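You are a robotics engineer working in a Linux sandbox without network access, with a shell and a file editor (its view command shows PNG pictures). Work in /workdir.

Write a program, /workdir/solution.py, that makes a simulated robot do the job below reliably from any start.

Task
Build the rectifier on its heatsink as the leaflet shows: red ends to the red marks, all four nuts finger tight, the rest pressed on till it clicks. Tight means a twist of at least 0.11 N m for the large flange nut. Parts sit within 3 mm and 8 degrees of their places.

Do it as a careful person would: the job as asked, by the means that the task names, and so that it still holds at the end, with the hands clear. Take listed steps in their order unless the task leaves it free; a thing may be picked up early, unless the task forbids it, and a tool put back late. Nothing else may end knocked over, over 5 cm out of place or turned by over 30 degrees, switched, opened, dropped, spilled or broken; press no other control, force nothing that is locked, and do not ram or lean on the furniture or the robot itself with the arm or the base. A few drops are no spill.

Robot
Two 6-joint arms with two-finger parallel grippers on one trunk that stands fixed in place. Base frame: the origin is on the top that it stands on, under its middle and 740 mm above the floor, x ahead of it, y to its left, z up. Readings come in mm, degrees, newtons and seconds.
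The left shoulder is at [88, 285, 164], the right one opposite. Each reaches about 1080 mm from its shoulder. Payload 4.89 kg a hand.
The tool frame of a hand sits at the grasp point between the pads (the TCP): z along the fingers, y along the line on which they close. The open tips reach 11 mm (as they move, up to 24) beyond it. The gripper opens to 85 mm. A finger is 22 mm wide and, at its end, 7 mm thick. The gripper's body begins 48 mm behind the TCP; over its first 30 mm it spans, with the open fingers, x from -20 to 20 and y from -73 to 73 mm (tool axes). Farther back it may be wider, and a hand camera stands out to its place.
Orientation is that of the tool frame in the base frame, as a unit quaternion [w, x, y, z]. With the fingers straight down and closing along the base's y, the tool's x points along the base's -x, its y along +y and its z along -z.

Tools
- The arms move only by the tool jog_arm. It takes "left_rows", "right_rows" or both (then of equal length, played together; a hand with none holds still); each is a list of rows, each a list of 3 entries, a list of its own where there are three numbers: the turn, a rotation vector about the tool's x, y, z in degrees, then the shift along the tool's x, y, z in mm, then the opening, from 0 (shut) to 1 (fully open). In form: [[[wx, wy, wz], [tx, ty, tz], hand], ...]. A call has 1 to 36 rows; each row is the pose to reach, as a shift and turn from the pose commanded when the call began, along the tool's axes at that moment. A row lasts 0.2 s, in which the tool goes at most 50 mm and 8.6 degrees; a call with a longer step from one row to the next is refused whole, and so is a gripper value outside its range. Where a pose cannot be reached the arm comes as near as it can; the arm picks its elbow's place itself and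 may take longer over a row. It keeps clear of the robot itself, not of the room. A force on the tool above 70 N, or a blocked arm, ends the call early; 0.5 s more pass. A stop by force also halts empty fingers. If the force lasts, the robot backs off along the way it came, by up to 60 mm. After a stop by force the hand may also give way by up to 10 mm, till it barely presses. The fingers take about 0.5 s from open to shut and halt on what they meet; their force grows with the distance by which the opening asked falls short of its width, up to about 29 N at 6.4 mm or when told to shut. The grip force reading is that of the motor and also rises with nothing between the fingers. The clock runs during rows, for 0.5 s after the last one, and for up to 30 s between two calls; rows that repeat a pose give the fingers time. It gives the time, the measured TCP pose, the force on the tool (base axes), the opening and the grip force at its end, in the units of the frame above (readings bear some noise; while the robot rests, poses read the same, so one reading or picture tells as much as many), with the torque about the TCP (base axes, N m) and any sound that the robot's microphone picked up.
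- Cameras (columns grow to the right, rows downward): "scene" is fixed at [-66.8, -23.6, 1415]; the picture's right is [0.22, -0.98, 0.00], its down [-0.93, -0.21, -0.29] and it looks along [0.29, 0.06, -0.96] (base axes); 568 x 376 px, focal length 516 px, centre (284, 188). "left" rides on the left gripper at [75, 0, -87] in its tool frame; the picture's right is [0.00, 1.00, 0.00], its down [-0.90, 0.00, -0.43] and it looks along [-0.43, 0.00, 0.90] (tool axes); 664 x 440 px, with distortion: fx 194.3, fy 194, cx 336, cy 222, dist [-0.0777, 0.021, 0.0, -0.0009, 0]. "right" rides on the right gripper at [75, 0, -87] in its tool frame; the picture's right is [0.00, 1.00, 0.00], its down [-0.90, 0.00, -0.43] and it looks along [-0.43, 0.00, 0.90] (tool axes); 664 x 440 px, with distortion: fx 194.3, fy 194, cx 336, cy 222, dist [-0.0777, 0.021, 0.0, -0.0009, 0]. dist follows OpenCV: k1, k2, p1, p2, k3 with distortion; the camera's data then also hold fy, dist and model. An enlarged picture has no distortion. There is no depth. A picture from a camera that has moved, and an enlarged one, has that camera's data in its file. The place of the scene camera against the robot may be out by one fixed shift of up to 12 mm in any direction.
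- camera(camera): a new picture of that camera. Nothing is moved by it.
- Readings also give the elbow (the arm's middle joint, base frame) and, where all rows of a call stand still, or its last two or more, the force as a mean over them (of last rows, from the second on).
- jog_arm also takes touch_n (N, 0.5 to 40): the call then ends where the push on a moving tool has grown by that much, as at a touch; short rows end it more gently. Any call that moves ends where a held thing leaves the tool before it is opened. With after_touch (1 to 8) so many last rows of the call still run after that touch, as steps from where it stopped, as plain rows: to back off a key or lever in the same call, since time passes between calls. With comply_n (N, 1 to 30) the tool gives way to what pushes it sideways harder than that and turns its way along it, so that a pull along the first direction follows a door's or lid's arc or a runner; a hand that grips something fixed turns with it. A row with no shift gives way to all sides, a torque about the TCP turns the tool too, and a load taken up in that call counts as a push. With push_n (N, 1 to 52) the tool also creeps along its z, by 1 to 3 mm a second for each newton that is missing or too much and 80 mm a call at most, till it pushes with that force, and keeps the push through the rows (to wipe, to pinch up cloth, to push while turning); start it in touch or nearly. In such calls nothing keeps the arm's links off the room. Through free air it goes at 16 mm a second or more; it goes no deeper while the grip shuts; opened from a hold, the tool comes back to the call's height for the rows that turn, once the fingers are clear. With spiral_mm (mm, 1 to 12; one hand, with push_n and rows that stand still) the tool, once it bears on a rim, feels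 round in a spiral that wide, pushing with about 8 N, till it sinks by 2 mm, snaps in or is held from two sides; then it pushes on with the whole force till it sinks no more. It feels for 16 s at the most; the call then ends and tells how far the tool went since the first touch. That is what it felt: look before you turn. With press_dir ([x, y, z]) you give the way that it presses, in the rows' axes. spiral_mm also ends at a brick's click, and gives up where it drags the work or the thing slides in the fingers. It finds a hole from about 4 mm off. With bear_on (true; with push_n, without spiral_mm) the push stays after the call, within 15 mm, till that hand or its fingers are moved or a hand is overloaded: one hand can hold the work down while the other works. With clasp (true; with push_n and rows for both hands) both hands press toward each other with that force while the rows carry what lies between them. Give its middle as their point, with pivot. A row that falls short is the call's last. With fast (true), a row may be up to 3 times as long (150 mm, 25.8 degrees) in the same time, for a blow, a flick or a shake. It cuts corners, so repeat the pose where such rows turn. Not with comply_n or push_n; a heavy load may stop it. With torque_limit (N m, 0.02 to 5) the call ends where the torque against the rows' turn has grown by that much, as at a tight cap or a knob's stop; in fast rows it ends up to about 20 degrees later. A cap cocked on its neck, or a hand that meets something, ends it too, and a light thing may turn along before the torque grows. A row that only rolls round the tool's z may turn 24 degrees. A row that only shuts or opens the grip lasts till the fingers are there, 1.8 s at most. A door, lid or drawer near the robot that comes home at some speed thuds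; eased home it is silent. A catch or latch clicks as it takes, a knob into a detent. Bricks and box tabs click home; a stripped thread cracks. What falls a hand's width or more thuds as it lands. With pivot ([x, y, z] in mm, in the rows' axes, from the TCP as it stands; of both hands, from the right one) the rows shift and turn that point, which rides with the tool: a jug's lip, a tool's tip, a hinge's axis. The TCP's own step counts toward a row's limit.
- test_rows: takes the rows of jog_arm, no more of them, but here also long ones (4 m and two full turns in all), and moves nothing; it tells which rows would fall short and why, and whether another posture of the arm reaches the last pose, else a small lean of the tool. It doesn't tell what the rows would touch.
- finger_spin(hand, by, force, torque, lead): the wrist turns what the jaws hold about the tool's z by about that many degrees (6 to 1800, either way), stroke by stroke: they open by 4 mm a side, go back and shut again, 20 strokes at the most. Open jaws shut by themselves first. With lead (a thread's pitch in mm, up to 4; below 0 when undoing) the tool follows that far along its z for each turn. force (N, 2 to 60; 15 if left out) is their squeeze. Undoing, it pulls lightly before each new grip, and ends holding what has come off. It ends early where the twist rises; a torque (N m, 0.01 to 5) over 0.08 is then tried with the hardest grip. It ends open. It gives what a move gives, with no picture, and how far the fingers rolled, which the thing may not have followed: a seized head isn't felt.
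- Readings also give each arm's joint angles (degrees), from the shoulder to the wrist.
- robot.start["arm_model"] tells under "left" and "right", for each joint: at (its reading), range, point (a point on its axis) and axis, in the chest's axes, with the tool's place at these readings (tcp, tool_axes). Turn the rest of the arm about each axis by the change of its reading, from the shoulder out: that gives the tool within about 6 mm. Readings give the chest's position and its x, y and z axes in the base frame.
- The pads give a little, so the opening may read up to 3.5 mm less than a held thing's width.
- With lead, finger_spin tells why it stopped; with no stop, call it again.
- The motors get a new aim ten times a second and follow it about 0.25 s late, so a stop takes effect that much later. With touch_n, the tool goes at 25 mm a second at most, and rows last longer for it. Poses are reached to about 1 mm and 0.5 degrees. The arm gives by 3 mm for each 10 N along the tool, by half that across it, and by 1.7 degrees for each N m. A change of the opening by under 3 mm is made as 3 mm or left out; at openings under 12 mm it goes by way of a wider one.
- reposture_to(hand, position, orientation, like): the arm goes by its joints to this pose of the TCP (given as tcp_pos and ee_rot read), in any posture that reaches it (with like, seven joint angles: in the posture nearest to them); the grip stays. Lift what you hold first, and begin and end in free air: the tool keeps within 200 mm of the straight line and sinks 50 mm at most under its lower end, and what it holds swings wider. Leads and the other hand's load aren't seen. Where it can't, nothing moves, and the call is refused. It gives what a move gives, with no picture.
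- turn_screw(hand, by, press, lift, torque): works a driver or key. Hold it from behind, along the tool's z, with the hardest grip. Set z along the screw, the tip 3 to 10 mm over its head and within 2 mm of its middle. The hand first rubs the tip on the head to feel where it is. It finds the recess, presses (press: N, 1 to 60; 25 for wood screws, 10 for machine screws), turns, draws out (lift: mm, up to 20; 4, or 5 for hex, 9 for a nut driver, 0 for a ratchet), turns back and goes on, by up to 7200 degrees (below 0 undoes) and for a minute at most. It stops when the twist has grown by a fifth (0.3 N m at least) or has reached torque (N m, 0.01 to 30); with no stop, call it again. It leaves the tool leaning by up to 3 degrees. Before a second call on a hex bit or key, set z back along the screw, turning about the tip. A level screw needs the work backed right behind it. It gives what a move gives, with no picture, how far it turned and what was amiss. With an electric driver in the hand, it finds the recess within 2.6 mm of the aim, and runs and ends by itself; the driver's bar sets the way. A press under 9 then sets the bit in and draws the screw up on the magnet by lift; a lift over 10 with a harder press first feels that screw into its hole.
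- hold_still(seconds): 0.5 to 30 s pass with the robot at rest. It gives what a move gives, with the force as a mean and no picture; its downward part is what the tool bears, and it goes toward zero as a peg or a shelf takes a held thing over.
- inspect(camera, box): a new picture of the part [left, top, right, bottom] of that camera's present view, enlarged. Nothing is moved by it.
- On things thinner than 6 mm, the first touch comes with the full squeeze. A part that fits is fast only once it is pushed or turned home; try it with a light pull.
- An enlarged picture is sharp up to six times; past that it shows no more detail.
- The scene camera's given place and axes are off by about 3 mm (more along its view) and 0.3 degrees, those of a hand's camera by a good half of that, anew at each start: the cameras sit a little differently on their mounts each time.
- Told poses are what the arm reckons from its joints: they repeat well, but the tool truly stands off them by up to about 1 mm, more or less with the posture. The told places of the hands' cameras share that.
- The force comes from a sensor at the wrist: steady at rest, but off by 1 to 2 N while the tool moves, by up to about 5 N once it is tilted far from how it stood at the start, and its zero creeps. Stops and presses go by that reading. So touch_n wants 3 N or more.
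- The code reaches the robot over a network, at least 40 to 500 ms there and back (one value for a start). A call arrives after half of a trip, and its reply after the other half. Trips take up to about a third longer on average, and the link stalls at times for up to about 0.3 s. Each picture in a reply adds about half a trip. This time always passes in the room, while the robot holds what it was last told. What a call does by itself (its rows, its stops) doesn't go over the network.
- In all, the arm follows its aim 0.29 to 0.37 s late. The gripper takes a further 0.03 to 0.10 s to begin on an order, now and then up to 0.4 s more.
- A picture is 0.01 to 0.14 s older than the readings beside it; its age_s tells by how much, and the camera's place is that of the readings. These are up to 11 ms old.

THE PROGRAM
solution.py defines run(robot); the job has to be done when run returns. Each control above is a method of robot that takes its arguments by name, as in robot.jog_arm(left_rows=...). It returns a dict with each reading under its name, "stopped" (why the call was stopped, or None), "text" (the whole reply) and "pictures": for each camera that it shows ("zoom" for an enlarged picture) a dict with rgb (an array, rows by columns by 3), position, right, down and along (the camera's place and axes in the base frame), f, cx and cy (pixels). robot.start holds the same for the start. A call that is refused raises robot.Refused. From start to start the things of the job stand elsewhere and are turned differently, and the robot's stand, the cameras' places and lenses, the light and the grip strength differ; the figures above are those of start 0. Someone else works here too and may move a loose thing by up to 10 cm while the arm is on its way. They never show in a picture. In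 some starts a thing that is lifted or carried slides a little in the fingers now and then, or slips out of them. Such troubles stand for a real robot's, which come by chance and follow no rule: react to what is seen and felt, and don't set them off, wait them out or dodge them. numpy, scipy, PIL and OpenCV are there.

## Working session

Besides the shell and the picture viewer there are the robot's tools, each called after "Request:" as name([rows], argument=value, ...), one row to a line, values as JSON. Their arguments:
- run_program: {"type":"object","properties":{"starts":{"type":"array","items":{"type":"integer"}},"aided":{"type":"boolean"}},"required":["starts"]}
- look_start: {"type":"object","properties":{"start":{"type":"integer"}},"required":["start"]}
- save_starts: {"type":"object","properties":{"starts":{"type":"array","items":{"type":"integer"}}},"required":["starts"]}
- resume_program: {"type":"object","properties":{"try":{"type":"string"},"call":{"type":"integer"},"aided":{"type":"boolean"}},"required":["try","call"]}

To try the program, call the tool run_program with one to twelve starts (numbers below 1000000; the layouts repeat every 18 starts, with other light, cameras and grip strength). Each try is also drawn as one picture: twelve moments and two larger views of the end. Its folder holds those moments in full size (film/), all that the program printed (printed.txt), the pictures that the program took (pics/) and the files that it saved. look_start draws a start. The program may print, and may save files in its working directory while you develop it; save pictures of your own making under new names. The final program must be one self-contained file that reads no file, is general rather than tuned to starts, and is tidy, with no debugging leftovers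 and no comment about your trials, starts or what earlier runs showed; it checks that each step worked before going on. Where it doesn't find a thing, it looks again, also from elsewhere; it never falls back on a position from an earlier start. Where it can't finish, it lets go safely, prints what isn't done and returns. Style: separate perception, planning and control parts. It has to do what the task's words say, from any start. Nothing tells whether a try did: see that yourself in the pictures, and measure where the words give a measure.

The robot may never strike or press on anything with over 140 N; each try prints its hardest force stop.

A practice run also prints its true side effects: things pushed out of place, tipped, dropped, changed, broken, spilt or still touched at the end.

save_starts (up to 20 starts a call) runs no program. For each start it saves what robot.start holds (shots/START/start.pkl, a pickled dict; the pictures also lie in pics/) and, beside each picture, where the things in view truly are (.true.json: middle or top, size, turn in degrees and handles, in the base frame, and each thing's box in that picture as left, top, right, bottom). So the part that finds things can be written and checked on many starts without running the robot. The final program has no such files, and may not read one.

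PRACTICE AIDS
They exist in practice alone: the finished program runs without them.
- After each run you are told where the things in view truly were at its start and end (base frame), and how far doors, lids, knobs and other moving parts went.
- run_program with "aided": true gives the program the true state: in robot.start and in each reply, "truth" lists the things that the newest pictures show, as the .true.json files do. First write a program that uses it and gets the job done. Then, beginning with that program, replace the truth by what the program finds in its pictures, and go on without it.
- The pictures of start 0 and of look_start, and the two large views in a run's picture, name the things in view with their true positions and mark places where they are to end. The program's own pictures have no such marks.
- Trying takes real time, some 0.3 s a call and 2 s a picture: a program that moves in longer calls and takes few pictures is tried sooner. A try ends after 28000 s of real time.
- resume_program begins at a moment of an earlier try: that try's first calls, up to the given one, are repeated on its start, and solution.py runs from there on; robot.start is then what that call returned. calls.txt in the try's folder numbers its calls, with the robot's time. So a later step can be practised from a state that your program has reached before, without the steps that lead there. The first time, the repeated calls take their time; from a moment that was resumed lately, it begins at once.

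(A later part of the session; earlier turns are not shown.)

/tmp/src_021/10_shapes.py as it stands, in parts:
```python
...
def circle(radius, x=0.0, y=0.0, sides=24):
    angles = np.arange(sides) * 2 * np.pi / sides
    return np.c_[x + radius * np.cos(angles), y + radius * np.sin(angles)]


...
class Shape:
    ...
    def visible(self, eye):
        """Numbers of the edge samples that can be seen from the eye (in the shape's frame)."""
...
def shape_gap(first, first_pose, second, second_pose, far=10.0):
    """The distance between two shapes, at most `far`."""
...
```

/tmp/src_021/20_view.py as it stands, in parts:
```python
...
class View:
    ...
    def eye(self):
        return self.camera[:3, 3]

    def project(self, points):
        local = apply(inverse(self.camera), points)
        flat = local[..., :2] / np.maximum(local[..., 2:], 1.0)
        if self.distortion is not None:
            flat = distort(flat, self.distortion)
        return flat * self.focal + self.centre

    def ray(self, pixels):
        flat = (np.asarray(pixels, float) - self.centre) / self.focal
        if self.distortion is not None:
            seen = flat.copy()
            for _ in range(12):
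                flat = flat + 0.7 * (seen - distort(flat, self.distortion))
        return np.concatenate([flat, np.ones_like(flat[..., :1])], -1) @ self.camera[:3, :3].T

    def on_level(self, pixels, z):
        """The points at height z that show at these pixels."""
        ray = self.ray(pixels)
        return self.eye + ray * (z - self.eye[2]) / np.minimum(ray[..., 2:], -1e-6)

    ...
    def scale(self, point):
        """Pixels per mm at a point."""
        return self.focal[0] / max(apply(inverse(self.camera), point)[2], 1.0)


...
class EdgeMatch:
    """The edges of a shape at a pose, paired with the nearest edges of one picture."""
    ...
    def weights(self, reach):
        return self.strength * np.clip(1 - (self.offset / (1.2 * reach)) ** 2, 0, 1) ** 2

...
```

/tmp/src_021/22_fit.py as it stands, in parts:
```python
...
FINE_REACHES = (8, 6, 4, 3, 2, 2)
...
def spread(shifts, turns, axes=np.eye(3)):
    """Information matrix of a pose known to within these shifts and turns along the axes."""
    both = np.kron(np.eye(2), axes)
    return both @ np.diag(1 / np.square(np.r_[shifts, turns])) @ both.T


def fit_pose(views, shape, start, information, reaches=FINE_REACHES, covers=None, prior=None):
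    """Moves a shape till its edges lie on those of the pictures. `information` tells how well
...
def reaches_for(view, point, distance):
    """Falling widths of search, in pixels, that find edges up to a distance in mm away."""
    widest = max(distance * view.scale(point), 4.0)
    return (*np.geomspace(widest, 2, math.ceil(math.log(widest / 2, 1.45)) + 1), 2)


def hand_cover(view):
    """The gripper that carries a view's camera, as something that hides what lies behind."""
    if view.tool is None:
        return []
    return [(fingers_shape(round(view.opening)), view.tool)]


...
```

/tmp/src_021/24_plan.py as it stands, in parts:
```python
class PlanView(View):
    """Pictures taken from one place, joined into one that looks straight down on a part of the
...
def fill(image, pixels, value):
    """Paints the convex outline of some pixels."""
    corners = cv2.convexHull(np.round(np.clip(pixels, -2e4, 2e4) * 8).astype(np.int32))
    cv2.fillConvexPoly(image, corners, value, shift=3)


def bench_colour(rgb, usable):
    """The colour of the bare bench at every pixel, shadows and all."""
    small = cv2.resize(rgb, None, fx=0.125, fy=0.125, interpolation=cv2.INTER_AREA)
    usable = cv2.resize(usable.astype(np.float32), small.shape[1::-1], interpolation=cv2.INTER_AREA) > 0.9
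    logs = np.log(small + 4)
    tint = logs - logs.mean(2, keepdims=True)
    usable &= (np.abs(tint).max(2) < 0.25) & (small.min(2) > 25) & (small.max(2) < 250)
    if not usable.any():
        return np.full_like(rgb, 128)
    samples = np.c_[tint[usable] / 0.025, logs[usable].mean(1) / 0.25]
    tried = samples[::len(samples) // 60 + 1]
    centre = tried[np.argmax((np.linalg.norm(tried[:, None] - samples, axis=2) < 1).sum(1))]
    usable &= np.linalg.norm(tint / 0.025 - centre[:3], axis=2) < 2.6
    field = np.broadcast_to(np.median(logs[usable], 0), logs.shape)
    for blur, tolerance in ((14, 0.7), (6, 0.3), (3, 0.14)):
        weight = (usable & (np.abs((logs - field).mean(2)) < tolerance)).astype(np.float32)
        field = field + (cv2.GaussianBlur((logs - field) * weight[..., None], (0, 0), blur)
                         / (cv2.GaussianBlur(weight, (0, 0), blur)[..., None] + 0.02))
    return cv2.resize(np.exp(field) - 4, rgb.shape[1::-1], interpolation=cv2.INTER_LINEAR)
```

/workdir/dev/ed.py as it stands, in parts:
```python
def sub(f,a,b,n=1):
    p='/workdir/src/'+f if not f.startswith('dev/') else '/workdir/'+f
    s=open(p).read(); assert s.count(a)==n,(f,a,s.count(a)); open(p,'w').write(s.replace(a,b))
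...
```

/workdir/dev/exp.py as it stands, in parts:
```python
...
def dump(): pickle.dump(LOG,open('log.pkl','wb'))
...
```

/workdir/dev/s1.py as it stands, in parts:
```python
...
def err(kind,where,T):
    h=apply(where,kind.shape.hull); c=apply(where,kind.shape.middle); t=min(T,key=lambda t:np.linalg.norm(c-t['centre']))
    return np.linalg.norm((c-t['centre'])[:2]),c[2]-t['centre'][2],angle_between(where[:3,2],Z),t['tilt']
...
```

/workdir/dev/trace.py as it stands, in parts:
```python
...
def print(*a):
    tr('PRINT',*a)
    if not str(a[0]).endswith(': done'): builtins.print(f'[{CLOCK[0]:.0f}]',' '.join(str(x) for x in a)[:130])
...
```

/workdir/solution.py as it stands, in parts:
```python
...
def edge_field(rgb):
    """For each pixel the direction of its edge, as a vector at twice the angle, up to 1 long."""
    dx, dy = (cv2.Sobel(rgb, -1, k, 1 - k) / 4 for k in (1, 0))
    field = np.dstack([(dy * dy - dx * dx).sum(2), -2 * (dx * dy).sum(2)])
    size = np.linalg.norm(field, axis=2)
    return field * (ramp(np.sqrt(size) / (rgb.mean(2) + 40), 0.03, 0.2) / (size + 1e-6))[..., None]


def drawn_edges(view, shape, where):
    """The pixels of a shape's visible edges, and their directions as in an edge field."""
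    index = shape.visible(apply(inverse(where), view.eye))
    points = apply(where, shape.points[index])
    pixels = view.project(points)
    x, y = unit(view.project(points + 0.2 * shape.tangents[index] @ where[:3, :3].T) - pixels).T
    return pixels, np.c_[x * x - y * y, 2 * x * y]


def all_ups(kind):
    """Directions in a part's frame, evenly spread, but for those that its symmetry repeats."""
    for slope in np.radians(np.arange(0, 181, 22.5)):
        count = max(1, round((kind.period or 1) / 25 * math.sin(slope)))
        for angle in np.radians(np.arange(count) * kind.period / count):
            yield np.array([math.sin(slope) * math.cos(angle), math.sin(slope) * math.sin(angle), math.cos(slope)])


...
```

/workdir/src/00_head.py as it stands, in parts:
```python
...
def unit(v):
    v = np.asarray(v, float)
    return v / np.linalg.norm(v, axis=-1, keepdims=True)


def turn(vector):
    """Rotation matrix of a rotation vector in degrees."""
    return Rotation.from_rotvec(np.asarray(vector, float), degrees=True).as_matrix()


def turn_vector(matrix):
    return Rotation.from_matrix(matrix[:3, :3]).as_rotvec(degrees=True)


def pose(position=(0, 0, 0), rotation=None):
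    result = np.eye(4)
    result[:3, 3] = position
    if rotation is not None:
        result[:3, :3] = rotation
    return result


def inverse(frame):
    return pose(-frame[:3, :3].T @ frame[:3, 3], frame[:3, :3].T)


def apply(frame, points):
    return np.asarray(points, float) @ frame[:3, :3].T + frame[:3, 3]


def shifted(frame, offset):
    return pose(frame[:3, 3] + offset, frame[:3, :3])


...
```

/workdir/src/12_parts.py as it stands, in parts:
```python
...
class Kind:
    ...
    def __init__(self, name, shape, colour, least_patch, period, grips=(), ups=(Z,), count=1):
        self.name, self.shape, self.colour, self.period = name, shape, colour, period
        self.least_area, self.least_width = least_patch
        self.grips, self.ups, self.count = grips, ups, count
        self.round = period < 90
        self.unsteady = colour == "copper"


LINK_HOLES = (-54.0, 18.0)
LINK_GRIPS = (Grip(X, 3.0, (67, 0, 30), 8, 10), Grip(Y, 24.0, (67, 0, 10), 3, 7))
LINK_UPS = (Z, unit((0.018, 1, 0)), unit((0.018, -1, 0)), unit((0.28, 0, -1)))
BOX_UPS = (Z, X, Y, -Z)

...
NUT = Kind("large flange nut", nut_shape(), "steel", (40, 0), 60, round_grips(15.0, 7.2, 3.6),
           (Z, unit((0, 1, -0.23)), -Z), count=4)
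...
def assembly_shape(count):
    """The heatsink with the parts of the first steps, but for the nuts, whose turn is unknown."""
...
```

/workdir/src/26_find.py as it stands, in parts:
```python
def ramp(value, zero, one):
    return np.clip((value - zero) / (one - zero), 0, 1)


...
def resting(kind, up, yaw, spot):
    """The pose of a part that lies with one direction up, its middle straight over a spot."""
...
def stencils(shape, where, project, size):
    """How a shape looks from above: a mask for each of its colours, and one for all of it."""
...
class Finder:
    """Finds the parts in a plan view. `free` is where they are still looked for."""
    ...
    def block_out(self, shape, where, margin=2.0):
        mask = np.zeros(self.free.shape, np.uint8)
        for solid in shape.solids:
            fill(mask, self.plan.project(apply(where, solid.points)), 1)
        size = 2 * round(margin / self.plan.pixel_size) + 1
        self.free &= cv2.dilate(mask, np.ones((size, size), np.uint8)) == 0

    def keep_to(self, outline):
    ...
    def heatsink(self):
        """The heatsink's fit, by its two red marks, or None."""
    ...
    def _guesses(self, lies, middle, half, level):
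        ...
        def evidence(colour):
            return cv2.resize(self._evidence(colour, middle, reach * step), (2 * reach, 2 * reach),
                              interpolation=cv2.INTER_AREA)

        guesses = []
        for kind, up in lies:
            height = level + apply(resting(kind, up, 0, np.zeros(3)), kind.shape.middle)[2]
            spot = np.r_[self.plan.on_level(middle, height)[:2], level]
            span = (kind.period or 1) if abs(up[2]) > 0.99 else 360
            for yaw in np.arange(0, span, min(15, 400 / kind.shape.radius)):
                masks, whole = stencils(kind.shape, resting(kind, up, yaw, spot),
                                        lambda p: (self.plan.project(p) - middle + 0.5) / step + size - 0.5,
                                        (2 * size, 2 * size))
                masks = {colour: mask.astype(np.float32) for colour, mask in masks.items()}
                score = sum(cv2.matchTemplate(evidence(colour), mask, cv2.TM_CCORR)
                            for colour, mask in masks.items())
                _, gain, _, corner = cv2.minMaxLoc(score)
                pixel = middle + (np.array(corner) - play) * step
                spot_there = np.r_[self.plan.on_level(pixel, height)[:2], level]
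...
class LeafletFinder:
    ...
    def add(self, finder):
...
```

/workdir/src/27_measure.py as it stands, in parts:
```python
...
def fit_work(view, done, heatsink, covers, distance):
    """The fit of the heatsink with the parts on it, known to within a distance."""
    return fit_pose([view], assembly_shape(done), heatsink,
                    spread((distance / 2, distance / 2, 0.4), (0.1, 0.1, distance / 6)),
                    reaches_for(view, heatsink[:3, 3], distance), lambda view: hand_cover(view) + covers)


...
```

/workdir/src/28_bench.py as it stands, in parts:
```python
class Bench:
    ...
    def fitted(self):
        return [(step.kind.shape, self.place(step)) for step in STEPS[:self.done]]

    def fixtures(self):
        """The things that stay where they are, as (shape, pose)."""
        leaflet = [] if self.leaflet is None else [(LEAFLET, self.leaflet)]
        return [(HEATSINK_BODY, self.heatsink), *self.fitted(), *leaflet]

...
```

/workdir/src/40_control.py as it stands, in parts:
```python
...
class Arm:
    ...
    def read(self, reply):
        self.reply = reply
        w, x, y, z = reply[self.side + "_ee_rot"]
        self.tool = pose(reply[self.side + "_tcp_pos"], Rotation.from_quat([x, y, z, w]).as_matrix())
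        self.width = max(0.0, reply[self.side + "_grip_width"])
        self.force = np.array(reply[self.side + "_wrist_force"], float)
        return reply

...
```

```bash
cd /workdir; cat dev/tv.py; python3 dev/tv.py 25 78 215 330 | cut -c1-230; echo; python3 dev/tv.py 25 78 975 1040 | cut -c1-230
```

```text
"""compact trace view: run start [t0 t1]"""
import sys,re
run,start=int(sys.argv[1]),sys.argv[2]; t0,t1=(float(sys.argv[3]),float(sys.argv[4])) if len(sys.argv)>3 else (0,1e9)
skip=sys.argv[5] if len(sys.argv)>5 else 'mount|hold_still'
for l in open(f'/workdir/runs/{run:03d}_start{start}/trace.txt'):
    m=re.match(r'\[ *([\d.]+)\]',l)
    if m and not t0<=float(m.group(1))<=t1 or re.search(skip,l): continue
    l=re.sub(r'stopped in row (\d+) \((left|right) hand\): the force on the tool changed.*',r'TOUCH r\1',l)
    l=re.sub(r'stopped in row \d+ \((left|right) hand\): it sank and bears again.*?first touch:','SANK',l)
    l=re.sub(r"\{'by'.*?\}",'',l); l=re.sub(r'(-?\d+\.\d)\d',r'\1',l) if not re.search('known|examine|held|work|lying|placed',l) else re.sub(r'(?<=[\[ ])(-?\d+\.\d)\d(?=[,\]])(?!, \(\[)',r'\1',l)
    l=l.replace(', ',' ').replace('jog_arm ','').replace("'",'').replace('diode module','mod').replace('large flange ','').replace(' sleeved','')
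    print(re.sub(r' +',' ',l.rstrip())[:300])
[ 216.0] #142 r 2 {} [336.0 9.3 132.6] F [-0.3 -0.2 -0.4] w 2.7 head pan tilt: [0.2 65.4]
[ 216.0] held 49 0.9 ([-0.0 0.0 -0.0] [-0.0 -0.0 -0.0])
[ 216.0] work 49 0.82 1551 ([-0.0 -0.0 -0.1] [-0.1 0.0 0.1]) [315.1 -75.8 45.6]
[ 217.5] #144 r 1 {} [335.9 9.5 132.2] F [-0.3 0.1 -0.3] w 2.7 head pan tilt: [0.2 65.4]
[ 220.3] #145 r 10 {touch_n: 4.0} [335.9 9.6 116.7] F [-0.1 0.5 0.5] w 2.7 TOUCH r10
[ 221.5] #146 r 1 {} [335.9 9.6 116.7] F [0.1 0.2 0.4] w 12.9 head pan tilt: [0.2 65.4]
[ 222.8] #147 r 2 {} [335.8 10.6 177.1] F [0.1 0.1 -0.6] w 12.9 head pan tilt: [0.2 65.4]
[ 222.8] work 50 0.67 2261 ([-0.0 -0.0 -0.3] [-0.0 0.0 -0.0]) [315.0 -75.8 45.3]
[ 222.8] placed 50 0.8 ([-0.2 -0.6 0.9] [0.2 -0.0 0.2])
[ 222.8] PRINT black link: done
[ 222.8] == attempt nut 1 after call 148
[ 222.8] move nut 1 nut [149.2 -56.0 5.5] right park 0 grip 0 open 31 cost 0.8 lean 0 final
[ 227.7] #149 r 15 {} [149.2 -55.6 87.6] F [0.0 0.3 0.8] w 30.8 head pan tilt: [0.2 65.4]
[ 227.7] examine 51 nut [149.2 -56.0 5.5] (0.86 ([0.0 -1.3 -0.0] [0.0 0.0 -2.5]) up [0.0 0.0 1.0])
[ 227.7] move nut 1 nut [149.2 -57.4 5.4] right park 0 grip 0 open 31 cost 0.2 lean 0 final
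[ 229.2] #151 r 1 {} [149.4 -57.2 89.0] F [-0.2 0.3 -0.3] w 30.8 head pan tilt: [0.2 65.4]
[ 230.5] #152 r 2 {} [149.2 -57.1 51.1] F [0.0 -0.3 0.3] w 30.8 head pan tilt: [0.2 65.4]
[ 230.5] lying 52 0.77 ([-0.1 0.1 -0.0] [0.0 0.0 -0.2])
[ 231.8] #154 r 1 {} [149.4 -57.0 46.3] F [-0.4 0.0 0.5] w 30.8 head pan tilt: [0.2 65.4]
[ 233.5] #155 r 4 {touch_n: 7.0} [149.6 -57.7 28.5] F [-0.2 0.2 0.6] w 30.8 head pan tilt: [0.2 65.4]
[ 234.7] #156 r 1 {} [149.6 -57.7 28.5] F [-0.5 0.7 0.5] w 12.9 head pan tilt: [0.2 65.4]
[ 236.1] #157 r 3 {} [149.5 -57.8 92.2] F [-0.6 0.1 -0.4] w 12.9 head pan tilt: [0.2 65.4]
[ 236.1] held 53 0.93 ([-0.2 -0.0 -0.2] [-0.1 -0.0 0.0])
[ 238.5] #159 r 13 {} [209.0 -71.2 155.6] F [-0.7 0.2 0.1] w 0.0 stopped in row 7 (right hand): the held thing left the tool; the commanded pose is now the head pan tilt: [0.2 65.4] heard: thud
[ 238.5] PRINT nut 1: the part has left the fingers
[ 238.5] == attempt nut 1 after call 159
[ 241.9] #160 r 10 {} [274.8 -76.2 389.2] F [-0.2 0.1 -0.1] w 85.1 head pan tilt: [0.2 65.4]
[ 241.9] plan view 54 right [274.8 -76.2 389.2] 0 [ -5. -535.] [575. 406.] 12
[ 241.9] known nut0.82@221,-127 rest0.94@410,160 sens0.86@185,-368 boot0.89@486,-209 nut0.85@484,-168 nut0.81@285,-301 nut0.89@187,-32 leaflet [523.8 -79.7] unseen 0.23
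[ 241.9] move nut 1 nut [186.5 -31.6 5.4] right park 0 grip 4 open 31 cost 0.2 lean 0 final
[ 249.4] #174 r 8 {} [186.3 -32.5 88.3] F [0.1 0.0 0.2] w 31.2 head pan tilt: [0.2 65.4]
[ 249.4] examine 67 nut [186.5 -31.6 5.4] (0.9 ([-0.7 -0.2 -0.0] [0.0 -0.0 7.8]) up [0.0 0.0 1.0])
[ 249.4] move nut 1 nut [185.7 -31.9 5.4] right park 0 grip 4 open 31 cost 0.1 lean 0 final
[ 251.2] #176 r 2 {} [185.7 -32.1 88.1] F [0.1 0.2 0.2] w 31.2 head pan tilt: [0.2 65.4]
[ 252.4] #177 r 2 {} [186.0 -32.1 51.3] F [-0.1 0.0 0.5] w 31.2 head pan tilt: [0.2 65.4]
[ 252.4] lying 68 0.83 ([0.2 -0.3 -0.0] [-0.0 -0.0 -0.5])
[ 253.8] #179 r 1 {} [186.0 -31.5 47.2] F [0.1 0.1 0.4] w 31.2 head pan tilt: [0.2 65.4]
[ 255.4] #180 r 4 {touch_n: 7.0} [185.6 -32.2 28.3] F [-0.3 0.1 0.6] w 31.2 head pan tilt: [0.2 65.4]
[ 256.6] #181 r 1 {} [185.6 -32.2 28.3] F [0.1 0.1 0.8] w 12.9 head pan tilt: [0.2 65.4]
[ 258.1] #182 r 3 {} [185.4 -32.3 93.0] F [0.2 -0.1 -0.4] w 12.9 head pan tilt: [0.2 65.4]
[ 258.1] held 69 0.93 ([-0.3 -0.0 -0.3] [-0.1 -0.0 0.1])
[ 260.6] #184 r 7 {} [295.1 -112.0 154.6] F [-0.4 0.4 0.0] w 12.9 head pan tilt: [0.2 65.4]
[ 260.6] work 70 0.78 2118 ([-0.6 0.4 0.5] [0.1 0.1 -0.1]) [314.4 -75.4 45.8]
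[ 260.6] held 71 0.95 ([0.0 0.0 -0.1] [-0.1 -0.0 0.0])
[ 263.0] #187 r 2 {} [294.2 -112.1 116.7] F [0.3 -0.1 0.2] w 12.9 head pan tilt: [0.2 65.4]
[ 263.0] held 72 0.91 ([-0.0 -0.0 -0.0] [-0.0 0.0 0.0])
[ 263.0] work 72 0.57 866 ([0.0 -0.2 -0.3] [0.0 0.1 0.1]) [314.4 -75.6 45.4]
[ 264.6] #189 r 1 {} [294.4 -111.8 115.6] F [0.2 0.0 0.3] w 12.9 head pan tilt: [0.2 65.4]
[ 266.5] #190 r 7 {touch_n: 4.0} [294.0 -111.9 110.3] F [-0.2 0.1 0.6] w 12.9 TOUCH r6
[ 268.6] #191 r 6 {push_n: 4.0} [294.0 -111.4 110.1] F [-1.0 -0.1 3.1] w 12.9 head pan tilt: [0.2 65.4]
[ 270.3] #192 r 5 {touch_n: 4.0} [294.0 -111.4 110.1] F [-0.2 -0.5 -0.1] w 12.9 TOUCH r5
[ 271.9] #193 r 4 {push_n: 4.0} [294.1 -111.4 110.1] F [-4.4 -0.4 3.9] w 12.9 head pan tilt: [0.2 65.4]

[ 975.8] #307 l 21 {} [307.2 -287.6 90.3] F [0.7 1.3 0.1] w 38.0 head pan tilt: [0.2 65.4]
[ 977.0] #308 l 2 {} [307.7 -287.6 60.5] F [0.7 0.7 0.4] w 38.0 head pan tilt: [0.2 65.4]
[ 979.7] #309 l 9 {touch_n: 4.0} [307.4 -287.5 26.4] F [0.1 -0.1 1.7] w 38.0 TOUCH r9
[ 980.9] #310 l 1 {} [307.4 -287.5 26.3] F [0.3 0.3 1.0] w 47.9 head pan tilt: [0.2 65.4]
[ 982.3] #311 l 3 {} [296.3 -276.3 83.8] F [1.2 0.2 -0.1] w 47.9 head pan tilt: [0.2 65.4]
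[ 982.3] == attempt current sensor after call 311
[ 982.3] move current sensor current sensor [314.7 -294.5 7.6] left park 0 grip 0 open 54 cost 0.2 lean 0 final
[ 983.9] #312 l 3 {} [314.6 -294.4 84.9] F [0.3 0.2 0.1] w 54.0 head pan tilt: [0.2 65.4]
[ 983.9] examine 103 current sensor [314.7 -294.5 7.6] (0.92 ([0.4 -0.1 0.0] [-0.0 -0.0 -0.1]) up [-0.0 -0.0 1.0])
[ 983.9] move current sensor current sensor [315.1 -294.7 7.7] left park 0 grip 0 open 54 cost 0.3 lean 0 final
[ 985.6] #314 l 2 {} [314.6 -295.1 51.1] F [0.5 -0.4 0.4] w 54.0 head pan tilt: [0.2 65.4]
[ 985.6] lying 104 0.89 ([-0.1 0.2 0.1] [-0.0 -0.0 0.0])
[ 987.0] #316 l 1 {} [314.8 -294.8 46.8] F [0.6 0.2 0.4] w 54.0 head pan tilt: [0.2 65.4]
[ 988.8] #317 l 5 {touch_n: 7.0} [314.6 -294.5 25.1] F [0.7 0.2 -0.4] w 54.0 head pan tilt: [0.2 65.4]
[ 990.7] #318 l 1 {} [314.9 -294.5 25.1] F [0.1 0.2 0.1] w 38.0 head pan tilt: [0.2 65.4]
[ 992.1] #319 l 3 {} [314.7 -294.4 89.2] F [0.4 0.5 -0.1] w 38.0 head pan tilt: [0.2 65.4]
[ 992.1] held 105 0.64 ([-0.1 0.0 -0.2] [-0.0 0.1 -0.0])
[ 994.8] #321 l 12 {} [342.0 -189.3 153.9] F [0.8 -0.5 -0.8] w 0.0 stopped in row 6 (left hand): the held thing left the tool; the commanded pose is now the head pan tilt: [0.2 65.4] heard: thud
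[ 994.8] PRINT current sensor: the part has left the fingers
[ 994.8] == attempt current sensor after call 321
[ 997.7] #322 l 8 {} [275.8 -195.0 389.8] F [0.0 0.2 0.4] w 85.1 head pan tilt: [0.2 65.4]
[ 997.7] plan view 106 left [275.8 -195.0 389.8] 0 [ -5. -535.] [575. 205.] 9
[ 997.7] known rest0.94@410,160 sens0.85@326,-269 leaflet [523.8 -84.7] unseen 0.22
[ 997.7] move current sensor current sensor [326.0 -268.7 8.5] left park 0 grip 0 open 54 cost 0.6 lean 0 final
[1004.2] #333 l 8 {} [325.8 -268.8 85.9] F [1.0 0.0 -0.1] w 54.3 head pan tilt: [0.2 65.4]
[1004.2] examine 116 current sensor [326.0 -268.7 8.5] (0.9 ([-0.1 1.2 -0.1] [-0.0 -0.0 -0.1]) up [-0.0 -0.0 1.0])
[1004.2] move current sensor current sensor [325.9 -267.5 8.3] left park 0 grip 0 open 54 cost 0.2 lean 0 final
[1006.1] #335 l 2 {} [325.9 -267.3 50.8] F [0.8 -0.1 0.0] w 54.3 head pan tilt: [0.2 65.4]
[1006.1] lying 117 0.85 ([0.1 -0.1 -0.3] [-0.0 -0.0 -0.0])
[1007.5] #337 l 1 {} [325.9 -267.3 47.0] F [0.5 0.4 -0.1] w 54.3 head pan tilt: [0.2 65.4]
[1009.3] #338 l 5 {touch_n: 7.0} [326.0 -267.4 25.3] F [-0.4 0.2 -0.1] w 54.3 head pan tilt: [0.2 65.4]
[1011.2] #339 l 1 {} [326.5 -267.4 25.8] F [0.6 -0.2 0.4] w 38.0 head pan tilt: [0.2 65.4]
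[1012.6] #340 l 3 {} [326.2 -267.6 89.5] F [0.8 -0.7 -1.3] w 38.0 head pan tilt: [0.2 65.4]
[1012.6] held 118 0.66 ([-0.1 -0.0 -0.0] [-0.4 0.0 0.2])
[1016.6] #342 l 11 {} [337.5 9.7 154.8] F [0.5 -0.1 -0.5] w 38.0 head pan tilt: [0.2 65.4]
[1016.6] work 119 0.69 1445 ([-0.7 0.7 0.3] [-0.0 -0.1 -0.1]) [314.9 -74.2 45.1]
[1016.6] held 120 0.72 ([-0.0 0.0 0.0] [0.0 -0.0 0.0])
[1018.9] #345 l 1 {} [336.2 10.7 145.4] F [0.7 0.2 -0.2] w 38.0 head pan tilt: [0.2 65.4]
[1018.9] held 121 0.81 ([-0.2 -0.1 0.3] [0.0 -0.0 -0.0])
[1018.9] work 121 0.71 997 ([-0.3 -0.0 0.2] [0.0 -0.1 -0.0]) [314.5 -74.2 45.4]
[1020.6] #347 l 1 {} [336.2 10.8 145.5] F [0.5 0.2 -0.2] w 38.0 head pan tilt: [0.2 65.4]
[1021.7] #348 l 1 {} [336.1 11.3 142.5] F [0.4 -0.6 -0.6] w 38.0 head pan tilt: [0.2 65.4]
[1027.1] #349 l 3 {push_n: 28.0 spiral_mm: 3} [334.4 10.0 115.4] F [0.9 0.1 1.8] w 38.0 SANK [-1.6 -1.5 -24.4] head pan tilt: [0.2 65.4] heard: snap
[1028.3] #350 l 1 {} [334.3 10.0 115.3] F [0.8 -0.4 -0.3] w 47.9 head pan tilt: [0.2 65.4]
[1029.8] #351 l 3 {} [334.8 11.3 175.4] F [-0.2 0.0 0.3] w 47.9 head pan tilt: [0.2 65.4]
[1029.8] PRINT current sensor: done
[1033.8] #352 l 16 {} [-4.4 146.0 681.5] F [0.0 0.0 0.0] w 47.9 head pan tilt: [0.2 65.4]
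```

View /workdir/runs/025_start78/film.png

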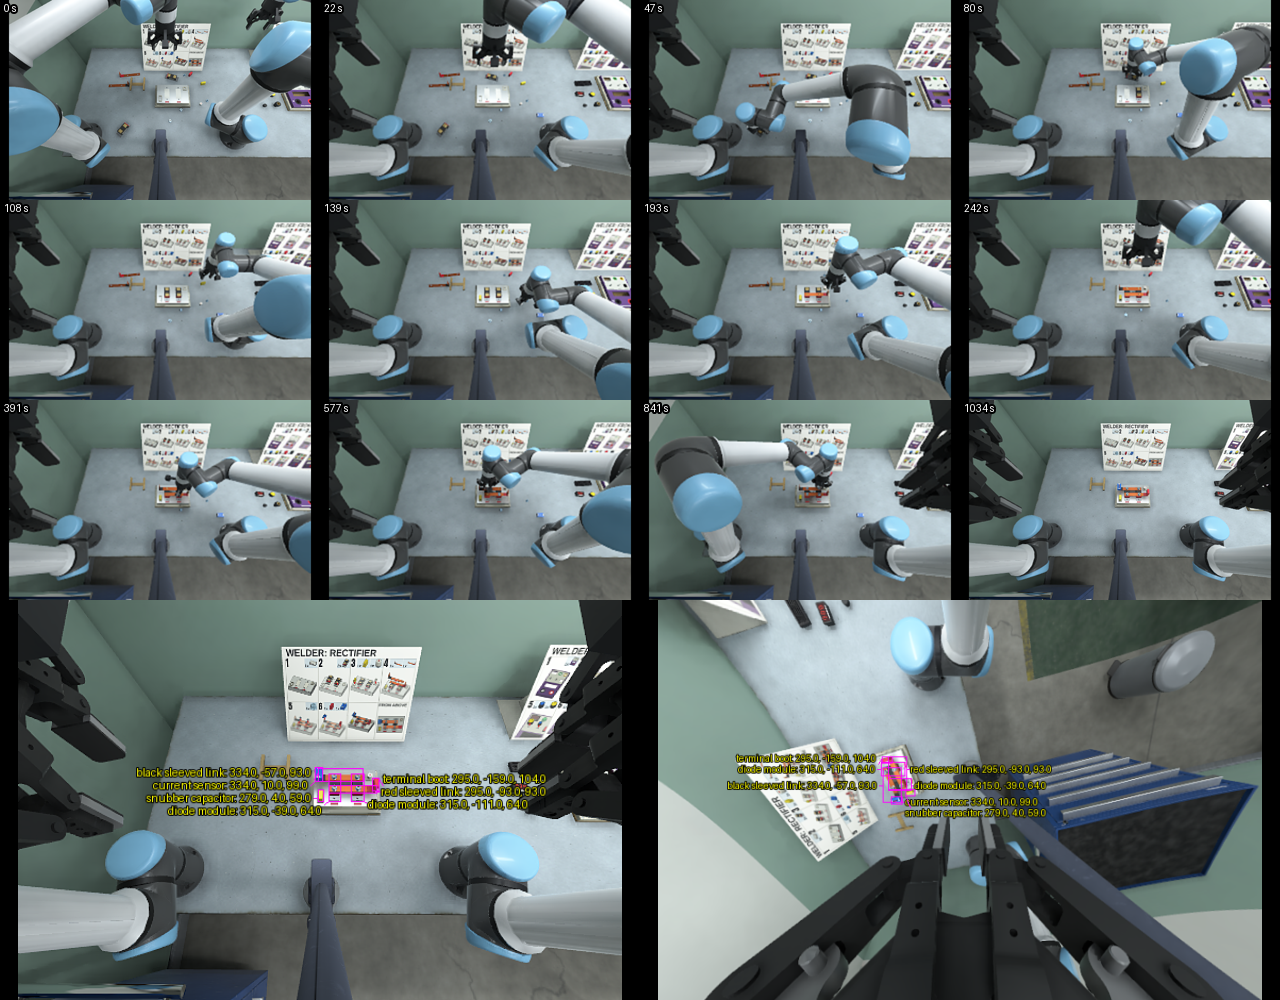

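```bash
cd /workdir; cp -r src /tmp/src_025; cat > src/27_search.py <<'EOF'
def edge_field(rgb):
    """For each pixel the direction of its edge, as a vector at twice the angle, up to 1 long."""
    dx, dy = (cv2.Sobel(rgb, -1, k, 1 - k) / 4 for k in (1, 0))
    field = np.dstack([(dy * dy - dx * dx).sum(2), -2 * (dx * dy).sum(2)])
    size = np.linalg.norm(field, axis=2)
    strength = ramp(np.sqrt(size) / (rgb.mean(2) + 40), 0.03, 0.2)
    return field * (strength / (size + 1e-6))[..., None]


def drawn_edges(view, shape, where):
    """The pixels of a shape's visible edges, and their directions as in an edge field."""
    index = shape.visible(apply(inverse(where), view.eye))
    points = apply(where, shape.points[index])
    pixels = view.project(points)
    x, y = unit(view.project(points + 0.2 * shape.tangents[index] @ where[:3, :3].T) - pixels).T
    return pixels, np.c_[x * x - y * y, 2 * x * y]


def all_ups(kind):
    """Directions in a part's frame, evenly spread, but for those that its symmetry repeats."""
    for slope in np.radians(np.arange(0, 181, 22.5)):
        count = max(1, round((kind.period or 1) / 25 * math.sin(slope)))
        for angle in np.arange(count) * kind.period / count:
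            yield turn(Z * angle) @ (math.sin(slope), 0, math.cos(slope))


class Search:
    """Looks in one picture for a part that may lie in any pose near a spot: leaning on something,
    or on the work. What the work itself shows in the picture does not count for it."""

    def __init__(self, view, spheres, bench, kind, spot, reach):
        self.view, self.bench, self.kind, self.height = view, bench, kind, spot[2]
        self.colours = sorted({solid.colour for solid in kind.shape.solids} - {None})
        shrink = max(1, round(kind.shape.radius ** 0.6 / 3.2))
        growth = view.eye[2] / (view.eye[2] - spot[2])
        middle = view.on_level(view.project(spot), 0.0)[:2]
        half = (reach + kind.shape.radius) * growth + 10
        fine, self.plan = (PlanView([view], middle - half, middle + half, 0.5 * growth * k)
                           for k in (1, shrink))
        finder = Finder(fine, spheres, bench.fixtures())
        new_edges, new_colours = self._unexplained(finder)
        field = edge_field(cv2.GaussianBlur(fine.rgb, (0, 0), 0.5 * shrink)) * new_edges[..., None]
        layers = [*cv2.split(field), *((2 * finder.maps[c] - 1) * new_colours for c in self.colours)]
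        self.layers = [cv2.resize(np.float32(layer), self.plan.rgb.shape[1::-1],
                                  interpolation=cv2.INTER_AREA) for layer in layers]
        self.layers[:2] = [cv2.GaussianBlur(layer, (0, 0), 0.7) for layer in self.layers[:2]]

    def _unexplained(self, finder):
        """Where edges, and where colours, cannot be those of the work."""
        bench, plan, work = self.bench, finder.plan, assembly_shape(self.bench.done)
        edges, colours = finder.open.astype(np.uint8), finder.free | (finder.maps["white"] < 0.5)
        masks, _ = stencils(work, bench.heatsink, plan.project, edges.shape)
        for colour, mask in masks.items():
            colours &= ~grown(mask, 3) | (finder.maps[colour] < 0.3)
        for column, row in drawn_edges(plan, work, bench.heatsink)[0].round().astype(int):
            cv2.circle(edges, (column, row), 3, 0, -1)
        for shape, where in bench.fitted_nuts():
            fill(edges, plan.project(apply(where, shape.hull)), 0)
        return edges, colours & finder.open

    def _pattern(self, where, size):
        """The layers as the part would show in them, round its middle."""
        shape, plan = self.kind.shape, self.plan
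        corner = plan.project(apply(where, shape.middle)).round() - size
        pixels, directions = drawn_edges(plan, shape, where)
        edges = np.zeros((2 * size + 1, 2 * size + 1, 2), np.float32)
        column, row = np.clip((pixels - corner).round().astype(int), 0, 2 * size).T
        edges[row, column] = directions
        masks, whole = stencils(shape, where, lambda p: plan.project(p) - corner, edges.shape[:2])
        return [*cv2.split(edges / max(1, edges.any(2).sum()) ** 0.7),
                *(np.float32(0.15 * masks[colour] / whole.sum() ** 0.7) for colour in self.colours)]

    def _size(self, point):
        return math.ceil(1.1 * self.kind.shape.radius * self.plan.scale(point)) + 2

    def gain(self, where):
        """How much of the edges and colours the part explains at a pose."""
        middle = apply(where, self.kind.shape.middle)
        size, centre = self._size(middle), tuple(self.plan.project(middle).round())
        return sum((cv2.getRectSubPix(layer, pattern.shape, centre) * pattern).sum()
                   for layer, pattern in zip(self.layers, self._pattern(where, size)))

    def _matches(self):
        """For every orientation the greatest gain, and the pixel that gives it."""
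        shape, below = self.kind.shape, np.r_[self.plan.eye[:2], self.height]
        size = self._size(below)
        for up in all_ups(self.kind):
            rotation = resting(self.kind, up, 0, below)[:3, :3]
            upright = self._pattern(pose(below - rotation @ shape.middle, rotation), size)
            for yaw in self.kind.yaws(up, 500):
                spin = cv2.getRotationMatrix2D((size, size), yaw, 1)
                patterns = [cv2.warpAffine(pattern, spin, pattern.shape) for pattern in upright]
                c, s = math.cos(math.radians(2 * yaw)), math.sin(math.radians(2 * yaw))
                patterns[:2] = c * patterns[0] + s * patterns[1], c * patterns[1] - s * patterns[0]
                gains = sum(cv2.matchTemplate(layer, pattern, cv2.TM_CCORR)
                            for layer, pattern in zip(self.layers, patterns))
                _, gain, _, corner = cv2.minMaxLoc(gains)
                yield gain, np.add(corner, size), turn(Z * yaw) @ rotation

    def guesses(self, count=10):
        """The poses that explain most, no two of them alike."""
        apart, chosen = 0.5 * self._size(self.height * Z), []
        for _, pixel, rotation in sorted(self._matches(), key=lambda match: -match[0]):
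            near = [other for spot, other in chosen if np.linalg.norm(spot - pixel) < apart]
            if len(near) < 0.7 * count and all(np.linalg.norm(turn_vector(rotation @ other.T)) > 20
                                               for other in near):
                chosen.append((pixel, rotation))
            if len(chosen) == count:
                break
        return [self._lowered(pixel, rotation) for pixel, rotation in chosen]

    def _lowered(self, pixel, rotation):
        """The pose of the part on a line of sight at which it meets the bench or the work."""
        shape, sight = self.kind.shape, unit(self.plan.ray(pixel))
        rotation = turn(np.degrees(np.cross(-Z, sight))) @ rotation
        for height in np.arange(130 + shape.radius / 2, 0, -2.0):
            where = pose(self.plan.on_level(pixel, height) - rotation @ shape.middle, rotation)
            if self.bench.overlap(shape, where) > 1.5:
                break
        return where


def fit_stray(views, shape, start, covers):
    """The fit of a shape in any pose: to the first picture, along its line of sight to where the
    second bears it out best, and then to both."""
    free = spread((5, 5, 5), (12, 12, 12))
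    reaches = reaches_for(views[0], start[:3, 3], shape.radius ** 0.5)
    where = fit_pose(views[:1], shape, start, free, reaches, covers).pose
    sight = unit(apply(where, shape.middle) - views[0].eye)
    where = max((shifted(where, sight * depth) for depth in np.arange(-21, 22, 3.0)),
                key=lambda there: EdgeMatch(views[1], shape, there, 3).weights(3).sum())
    return fit_pose(views, shape, where, free, FINE_REACHES[1:], covers)


def find_stray(searches):
    """The part that two searches from different places agree on, or None."""
    bench, kind, things = searches[0].bench, searches[0].kind, []
    views, work = [search.view for search in searches], bench.cover()
    for search, order in zip(searches, (views, views[::-1])):
        for guess in search.guesses():
            fit = fit_stray(order, kind.shape, guess, lambda view: hand_cover(view) + work)
            gain = np.mean([other.gain(fit.pose) for other in searches])
            things.append((fit.share, gain, bench.overlap(kind.shape, fit.pose), fit.pose))
    return things


EOF
python3 - <<'EOF'
exec(open('/workdir/dev/ed.py').read())
sub('src/12_parts.py','''        self.unsteady = colour == "copper"
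''','''        self.unsteady = colour == "copper"

    def yaws(self, up, fineness):
        """Turns about the vertical that differ for a lie: the larger the part, the more of them."""
        span = (self.period or 1) if abs(up[2]) > 0.99 else 360
        return np.arange(0, span, min(15, fineness / self.shape.radius))
''')
sub('src/26_find.py','''            span = (kind.period or 1) if abs(up[2]) > 0.99 else 360
            for yaw in np.arange(0, span, min(15, 400 / kind.shape.radius)):
''','''            for yaw in kind.yaws(up, 400):
''')
sub('src/26_find.py','''        size = 2 * round(margin / self.plan.pixel_size) + 1
        self.free &= cv2.dilate(mask, np.ones((size, size), np.uint8)) == 0
''','''        self.free &= ~grown(mask, round(margin / self.plan.pixel_size))
''')
sub('src/24_plan.py','''def bench_colour(''','''def grown(mask, pixels):
    return cv2.dilate(mask.astype(np.uint8), np.ones((2 * pixels + 1,) * 2, np.uint8)) > 0


def bench_colour(''')
sub('src/28_bench.py','''    def fixtures(self):''','''    def fitted_nuts(self):
        return [(shape, where) for shape, where in self.fitted() if shape is NUT.shape]

    def cover(self):
        """The work as something that hides what lies behind it, but not what lies on it."""
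        return [(assembly_shape(self.done), shifted(self.heatsink, -Z * 3))]

    def overlap(self, shape, where):
        """How deep a shape at a pose would reach into the bench or what stays on it."""
        return -min(apply(where, shape.hull)[:, 2].min(),
                    *(shape_gap(shape, where, other, there, 1.0) for other, there in self.fixtures()))

    def fixtures(self):''')
EOF
cat dev/ed.py; sed -n 1,30p dev/lib.py | cut -c1-200
cat > dev/s2.py <<'EOF'
exec(open('/workdir/dev/s1.py').read().split("if __name__")[0])
import sys
out=[]
for s,a,kind,bench,views,spheres,T in samples(tuple(int(x) for x in sys.argv[1:])):
    bench.heatsink=fit_work(views[0],bench.done,bench.heatsink,[],4.0).pose
    f=fit_work(views[1],bench.done,bench.heatsink,[],4.0); views[1].told=bench.heatsink@inverse(f.pose)@views[1].told
    t0=time.time()
    S=[Search(v,sp,bench,kind,apply(bench.heatsink,Z*15),110) for v,sp in zip(views,spheres)]
    R=[(sh,g,o,*err(kind,p,T),p) for sh,g,o,p in find_stray(S)]
    out.append((s,a,kind.name,R))
    print(s,a,kind.name.split()[-1][:5],f'{time.time()-t0:.0f}s','tilt',T[-1]['tilt'],' '.join(f"[{r[0]:.2f} g{r[1]:.2f} o{r[2]:.0f} d{r[3]:.0f} z{r[4]:.0f} t{r[5]:.0f}]" for r in sorted(R,key=lambda r:-r[0]*r[1])[:2]),'| false',' '.join(f"[{r[0]:.2f} g{r[1]:.2f} o{r[2]:.0f} d{r[3]:.0f}]" for r in sorted([r for r in R if r[3]>10],key=lambda r:-r[0]*r[1])[:1]),flush=True)
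pickle.dump(out,open(f'/tmp/s2_{sys.argv[1]}.pkl','wb'))
EOF
(timeout 560 python3 dev/s2.py 58 60 > /tmp/o1 2>&1 & timeout 560 python3 dev/s2.py 61 67 > /tmp/o2 2>&1; wait); cat /tmp/o1 /tmp/o2
```

```text
def sub(f,a,b,n=1):
    p='/workdir/src/'+f if not f.startswith('dev/') else '/workdir/'+f
    s=open(p).read(); assert s.count(a)==n,(f,a,s.count(a)); open(p,'w').write(s.replace(a,b))
def between(f,a,b,new):
    p='/workdir/src/'+f if not f.startswith('dev/') else '/workdir/'+f
    s=open(p).read(); assert s.count(a)==1,(f,a,s.count(a)); i=s.index(a); j=s.index(b,i+1) if b else len(s)
    open(p,'w').write(s[:i]+new+s[j:])
import glob,pickle,json,sys,time
from PIL import Image
for _f in sorted(glob.glob('/workdir/src/*.py')):
    exec(compile(open(_f).read(),_f,'exec'))
np.set_printoptions(precision=2,suppress=True,linewidth=200)
def overlay(view,items,scale=1,covers=()):
    im=cv2.resize(view.rgb,None,fx=scale,fy=scale,interpolation=cv2.INTER_CUBIC) if scale!=1 else view.rgb.copy()
    for shape,T in items:
        m=EdgeMatch(view,shape,T,2,covers)
        for p,o,s in zip(view.project(m.points),m.offset,m.strength):
            c=(0,255,0) if s>0.1 and abs(o)<1.2 else (255,0,255)
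            cv2.circle(im,tuple(int(round(v*16)) for v in ((p+.5)*scale-.5)),16,c,-1,cv2.LINE_AA,4)
    return im
def sheet(ims,out,cols=3,scale=0.7,labels=None,rot=True):
    from PIL import ImageDraw
    w,h=int(664*scale),int(441*scale)
    W=Image.new('RGB',(w*cols,h*((len(ims)+cols-1)//cols)))
    for k,p in enumerate(ims):
        im=Image.fromarray(p)
        if rot: im=im.rotate(180)
        s=min(w/im.width,h/im.height); im=im.resize((int(im.width*s),int(im.height*s)),Image.LANCZOS)
        ImageDraw.Draw(im).text((3,3),str(labels[k]) if labels else str(k),fill=(255,255,0))
        W.paste(im,((k%cols)*w,(k//cols)*h))
    W.save('/workdir/v/'+out)
def loadpic(path):
    p=json.load(open(path[:-4]+'.json')); p['rgb']=np.array(Image.open(path).convert('RGB')); return p
def flat(x,y,yaw,z=0): return pose((x,y,z),turn((0,0,yaw)))
def bundle(groups,mount=None,reaches=(14,10,8,6,5,4,3,3,2,2,2),free_mount=True,view_sigma=0.3,verbose=True):
    """groups: list of dict(make=fn(params)->Shape, params=dict, fixed=set, pose=T, views=[View], sig=6 sigmas)"""
    mount=np.eye(4) if mount is None else mount
Traceback (most recent call last):
  File "/workdir/dev/s2.py", line 8, in <module>
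    S=[Search(v,sp,bench,kind,apply(bench.heatsink,Z*15),110) for v,sp in zip(views,spheres)]
       ~~~~~~^^^^^^^^^^^^^^^^^^^^^^^^^^^^^^^^^^^^^^^^^^^^^^^^
  File "/workdir/src/27_search.py", line 41, in __init__
    new_edges, new_colours = self._unexplained(finder)
                             ~~~~~~~~~~~~~~~~~^^^^^^^^
  File "/workdir/src/27_search.py", line 54, in _unexplained
    colours &= ~grown(mask, 3) | (finder.maps[colour] < 0.3)
                ^^^^^
NameError: name 'grown' is not defined
Traceback (most recent call last):
  File "/workdir/dev/s2.py", line 8, in <module>
    S=[Search(v,sp,bench,kind,apply(bench.heatsink,Z*15),110) for v,sp in zip(views,spheres)]
       ~~~~~~^^^^^^^^^^^^^^^^^^^^^^^^^^^^^^^^^^^^^^^^^^^^^^^^
  File "/workdir/src/27_search.py", line 41, in __init__
    new_edges, new_colours = self._unexplained(finder)
                             ~~~~~~~~~~~~~~~~~^^^^^^^^
  File "/workdir/src/27_search.py", line 54, in _unexplained
    colours &= ~grown(mask, 3) | (finder.maps[colour] < 0.3)
                ^^^^^
NameError: name 'grown' is not definedTraceback (most recent call last):
  File "<stdin>", line 2, in <module>
  File "<string>", line 3, in sub
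FileNotFoundError: [Errno 2] No such file or directory: '/workdir/src/src/12_parts.py'
```

```bash
cd /workdir; python3 - <<'EOF'
exec(open('/workdir/dev/ed.py').read())
sub('12_parts.py','''        self.unsteady = colour == "copper"
''','''        self.unsteady = colour == "copper"

    def yaws(self, up, fineness):
        """Turns about the vertical that differ for a lie: the larger the part, the more of them."""
        span = (self.period or 1) if abs(up[2]) > 0.99 else 360
        return np.arange(0, span, min(15, fineness / self.shape.radius))
''')
sub('26_find.py','''            span = (kind.period or 1) if abs(up[2]) > 0.99 else 360
            for yaw in np.arange(0, span, min(15, 400 / kind.shape.radius)):
''','''            for yaw in kind.yaws(up, 400):
''')
sub('26_find.py','''        size = 2 * round(margin / self.plan.pixel_size) + 1
        self.free &= cv2.dilate(mask, np.ones((size, size), np.uint8)) == 0
''','''        self.free &= ~grown(mask, round(margin / self.plan.pixel_size))
''')
sub('24_plan.py','''def bench_colour(''','''def grown(mask, pixels):
    return cv2.dilate(mask.astype(np.uint8), np.ones((2 * pixels + 1,) * 2, np.uint8)) > 0


def bench_colour(''')
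sub('28_bench.py','''    def fixtures(self):''','''    def fitted_nuts(self):
        return [(shape, where) for shape, where in self.fitted() if shape is NUT.shape]

    def cover(self):
        """The work as something that hides what lies behind it, but not what lies on it."""
        return [(assembly_shape(self.done), shifted(self.heatsink, -Z * 3))]

    def overlap(self, shape, where):
        """How deep a shape at a pose would reach into the bench or what stays on it."""
        return -min(apply(where, shape.hull)[:, 2].min(),
                    *(shape_gap(shape, where, other, there, 1.0) for other, there in self.fixtures()))

    def fixtures(self):''')
EOF
export OMP_NUM_THREADS=1 OPENBLAS_NUM_THREADS=1; (timeout 560 python3 dev/s2.py 58 60 > /tmp/o1 2>&1 & timeout 560 python3 dev/s2.py 61 67 > /tmp/o2 2>&1; wait); cat /tmp/o1 /tmp/o2
```

```text
Traceback (most recent call last):
  File "/workdir/dev/s2.py", line 9, in <module>
    R=[(sh,g,o,*err(kind,p,T),p) for sh,g,o,p in find_stray(S)]
                                                 ~~~~~~~~~~^^^
  File "/workdir/src/27_search.py", line 140, in find_stray
    for guess in search.guesses():
                 ~~~~~~~~~~~~~~^^
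  File "/workdir/src/27_search.py", line 103, in guesses
    for _, pixel, rotation in sorted(self._matches(), key=lambda match: -match[0]):
                              ~~~~~~^^^^^^^^^^^^^^^^^^^^^^^^^^^^^^^^^^^^^^^^^^^^^^
  File "/workdir/src/27_search.py", line 95, in _matches
    gains = sum(cv2.matchTemplate(layer, pattern, cv2.TM_CCORR)
  File "/workdir/src/27_search.py", line 95, in <genexpr>
    gains = sum(cv2.matchTemplate(layer, pattern, cv2.TM_CCORR)
                ~~~~~~~~~~~~~~~~~^^^^^^^^^^^^^^^^^^^^^^^^^^^^^^
cv2.error: OpenCV(4.12.0) /io/opencv/modules/imgproc/src/templmatch.cpp:1168: error: (-215:Assertion failed) (depth == CV_8U || depth == CV_32F) && type == _templ.type() && _img.dims() <= 2 in function 'matchTemplate'

Traceback (most recent call last):
  File "/workdir/dev/s2.py", line 9, in <module>
    R=[(sh,g,o,*err(kind,p,T),p) for sh,g,o,p in find_stray(S)]
                                                 ~~~~~~~~~~^^^
  File "/workdir/src/27_search.py", line 140, in find_stray
    for guess in search.guesses():
                 ~~~~~~~~~~~~~~^^
  File "/workdir/src/27_search.py", line 103, in guesses
    for _, pixel, rotation in sorted(self._matches(), key=lambda match: -match[0]):
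                              ~~~~~~^^^^^^^^^^^^^^^^^^^^^^^^^^^^^^^^^^^^^^^^^^^^^^
  File "/workdir/src/27_search.py", line 95, in _matches
    gains = sum(cv2.matchTemplate(layer, pattern, cv2.TM_CCORR)
  File "/workdir/src/27_search.py", line 95, in <genexpr>
    gains = sum(cv2.matchTemplate(layer, pattern, cv2.TM_CCORR)
                ~~~~~~~~~~~~~~~~~^^^^^^^^^^^^^^^^^^^^^^^^^^^^^^
cv2.error: OpenCV(4.12.0) /io/opencv/modules/imgproc/src/templmatch.cpp:1168: error: (-215:Assertion failed) (depth == CV_8U || depth == CV_32F) && type == _templ.type() && _img.dims() <= 2 in function 'matchTemplate'
```

```bash
cd /workdir; python3 - <<'EOF'
exec(open('/workdir/dev/ed.py').read())
sub('27_search.py','''        return [*cv2.split(edges / max(1, edges.any(2).sum()) ** 0.7),
                *(np.float32(0.15 * masks[colour] / whole.sum() ** 0.7) for colour in self.colours)]
''','''        return np.float32([*cv2.split(edges / max(1, edges.any(2).sum()) ** 0.7),
                           *(0.15 * masks[colour] / whole.sum() ** 0.7 for colour in self.colours)])
''')
EOF
export OMP_NUM_THREADS=1 OPENBLAS_NUM_THREADS=1; (timeout 560 python3 dev/s2.py 58 60 > /tmp/o1 2>&1 & timeout 560 python3 dev/s2.py 61 67 > /tmp/o2 2>&1; wait); cat /tmp/o1 /tmp/o2
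```

```text
58 36 modul 17s tilt 18 [0.85 g3.91 o-0 d1 z0 t18] [0.84 g3.92 o-0 d1 z0 t18] | false [0.65 g2.00 o2 d15]
58 46 switc 5s tilt 0 [0.71 g2.56 o0 d1 z-2 t1] [0.71 g2.55 o1 d1 z-2 t3] | false [0.75 g1.21 o11 d39]
58 51 nut 6s tilt 94 [0.89 g3.50 o1 d199 z-73 t1] [0.89 g3.46 o1 d199 z-73 t1] | false [0.89 g3.50 o1 d199]
58 56 nut 6s tilt 94 [0.85 g2.77 o0 d1 z-1 t1] [0.84 g2.69 o0 d1 z-1 t1] | false [0.42 g1.30 o-1 d94]
58 61 boot 8s tilt 90 [0.81 g4.00 o0 d1 z-1 t89] [0.81 g3.99 o0 d1 z-1 t89] | false [0.26 g1.34 o-1 d25]
58 66 senso 10s tilt 3 [0.88 g4.00 o-1 d1 z0 t2] [0.88 g3.99 o-1 d1 z0 t2] | false [0.57 g1.24 o11 d17]
60 46 nut 6s tilt 0 [0.95 g3.54 o1 d0 z-2 t2] [0.90 g3.50 o2 d0 z-2 t3] | false 
60 51 nut 6s tilt 0 [0.89 g3.57 o0 d0 z-1 t0] [0.89 g3.54 o0 d0 z-1 t0] | false 
60 97 nut 6s tilt 0 [0.89 g3.54 o1 d0 z-1 t1] [0.89 g3.54 o1 d0 z-1 t1] | false 
60 102 nut 6s tilt 0 [0.89 g3.54 o1 d1 z-1 t0] [0.89 g3.54 o1 d1 z-1 t0] | false 
60 120 link 18s tilt 174 [0.73 g2.38 o2 d2 z-0 t171] [0.68 g2.02 o1 d5 z38 t8] | false [0.43 g1.20 o10 d68]
61 42 capac 9s tilt 90 [0.69 g2.91 o0 d1 z-1 t90] [0.60 g2.76 o0 d1 z-1 t91] | false [0.43 g0.70 o8 d114]
61 55 nut 6s tilt 0 [0.62 g1.47 o1 d0 z-2 t1] [0.65 g1.05 o11 d128 z-38 t100] | false [0.65 g1.05 o11 d128]
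61 60 nut 6s tilt 0 [0.78 g2.91 o4 d2 z-4 t96] [0.77 g2.73 o4 d2 z-3 t96] | false [0.26 g0.85 o-1 d21]
61 65 boot 9s tilt 180 [0.82 g4.00 o1 d1 z-2 t175] [0.82 g4.00 o1 d1 z-2 t175] | false [0.47 g2.49 o6 d10]
61 70 senso 10s tilt 0 [0.95 g3.37 o-1 d1 z-1 t0] [0.95 g3.36 o-1 d1 z-1 t0] | false [0.44 g1.02 o4 d13]
67 76 nut 6s tilt 0 [0.88 g2.95 o-0 d0 z0 t0] [0.88 g2.94 o-0 d0 z0 t0] | false [0.68 g1.51 o7 d152]
67 81 nut 6s tilt 0 [0.87 g2.91 o-0 d0 z0 t0] [0.87 g2.92 o-0 d0 z-0 t0] | false 
67 89 nut 6s tilt 0 [0.88 g2.93 o-0 d0 z-1 t0] [0.86 g2.87 o0 d0 z-1 t1] | false 
67 94 nut 6s tilt 0 [0.88 g2.99 o0 d0 z-1 t0] [0.88 g2.83 o1 d0 z-2 t1] | false 
```

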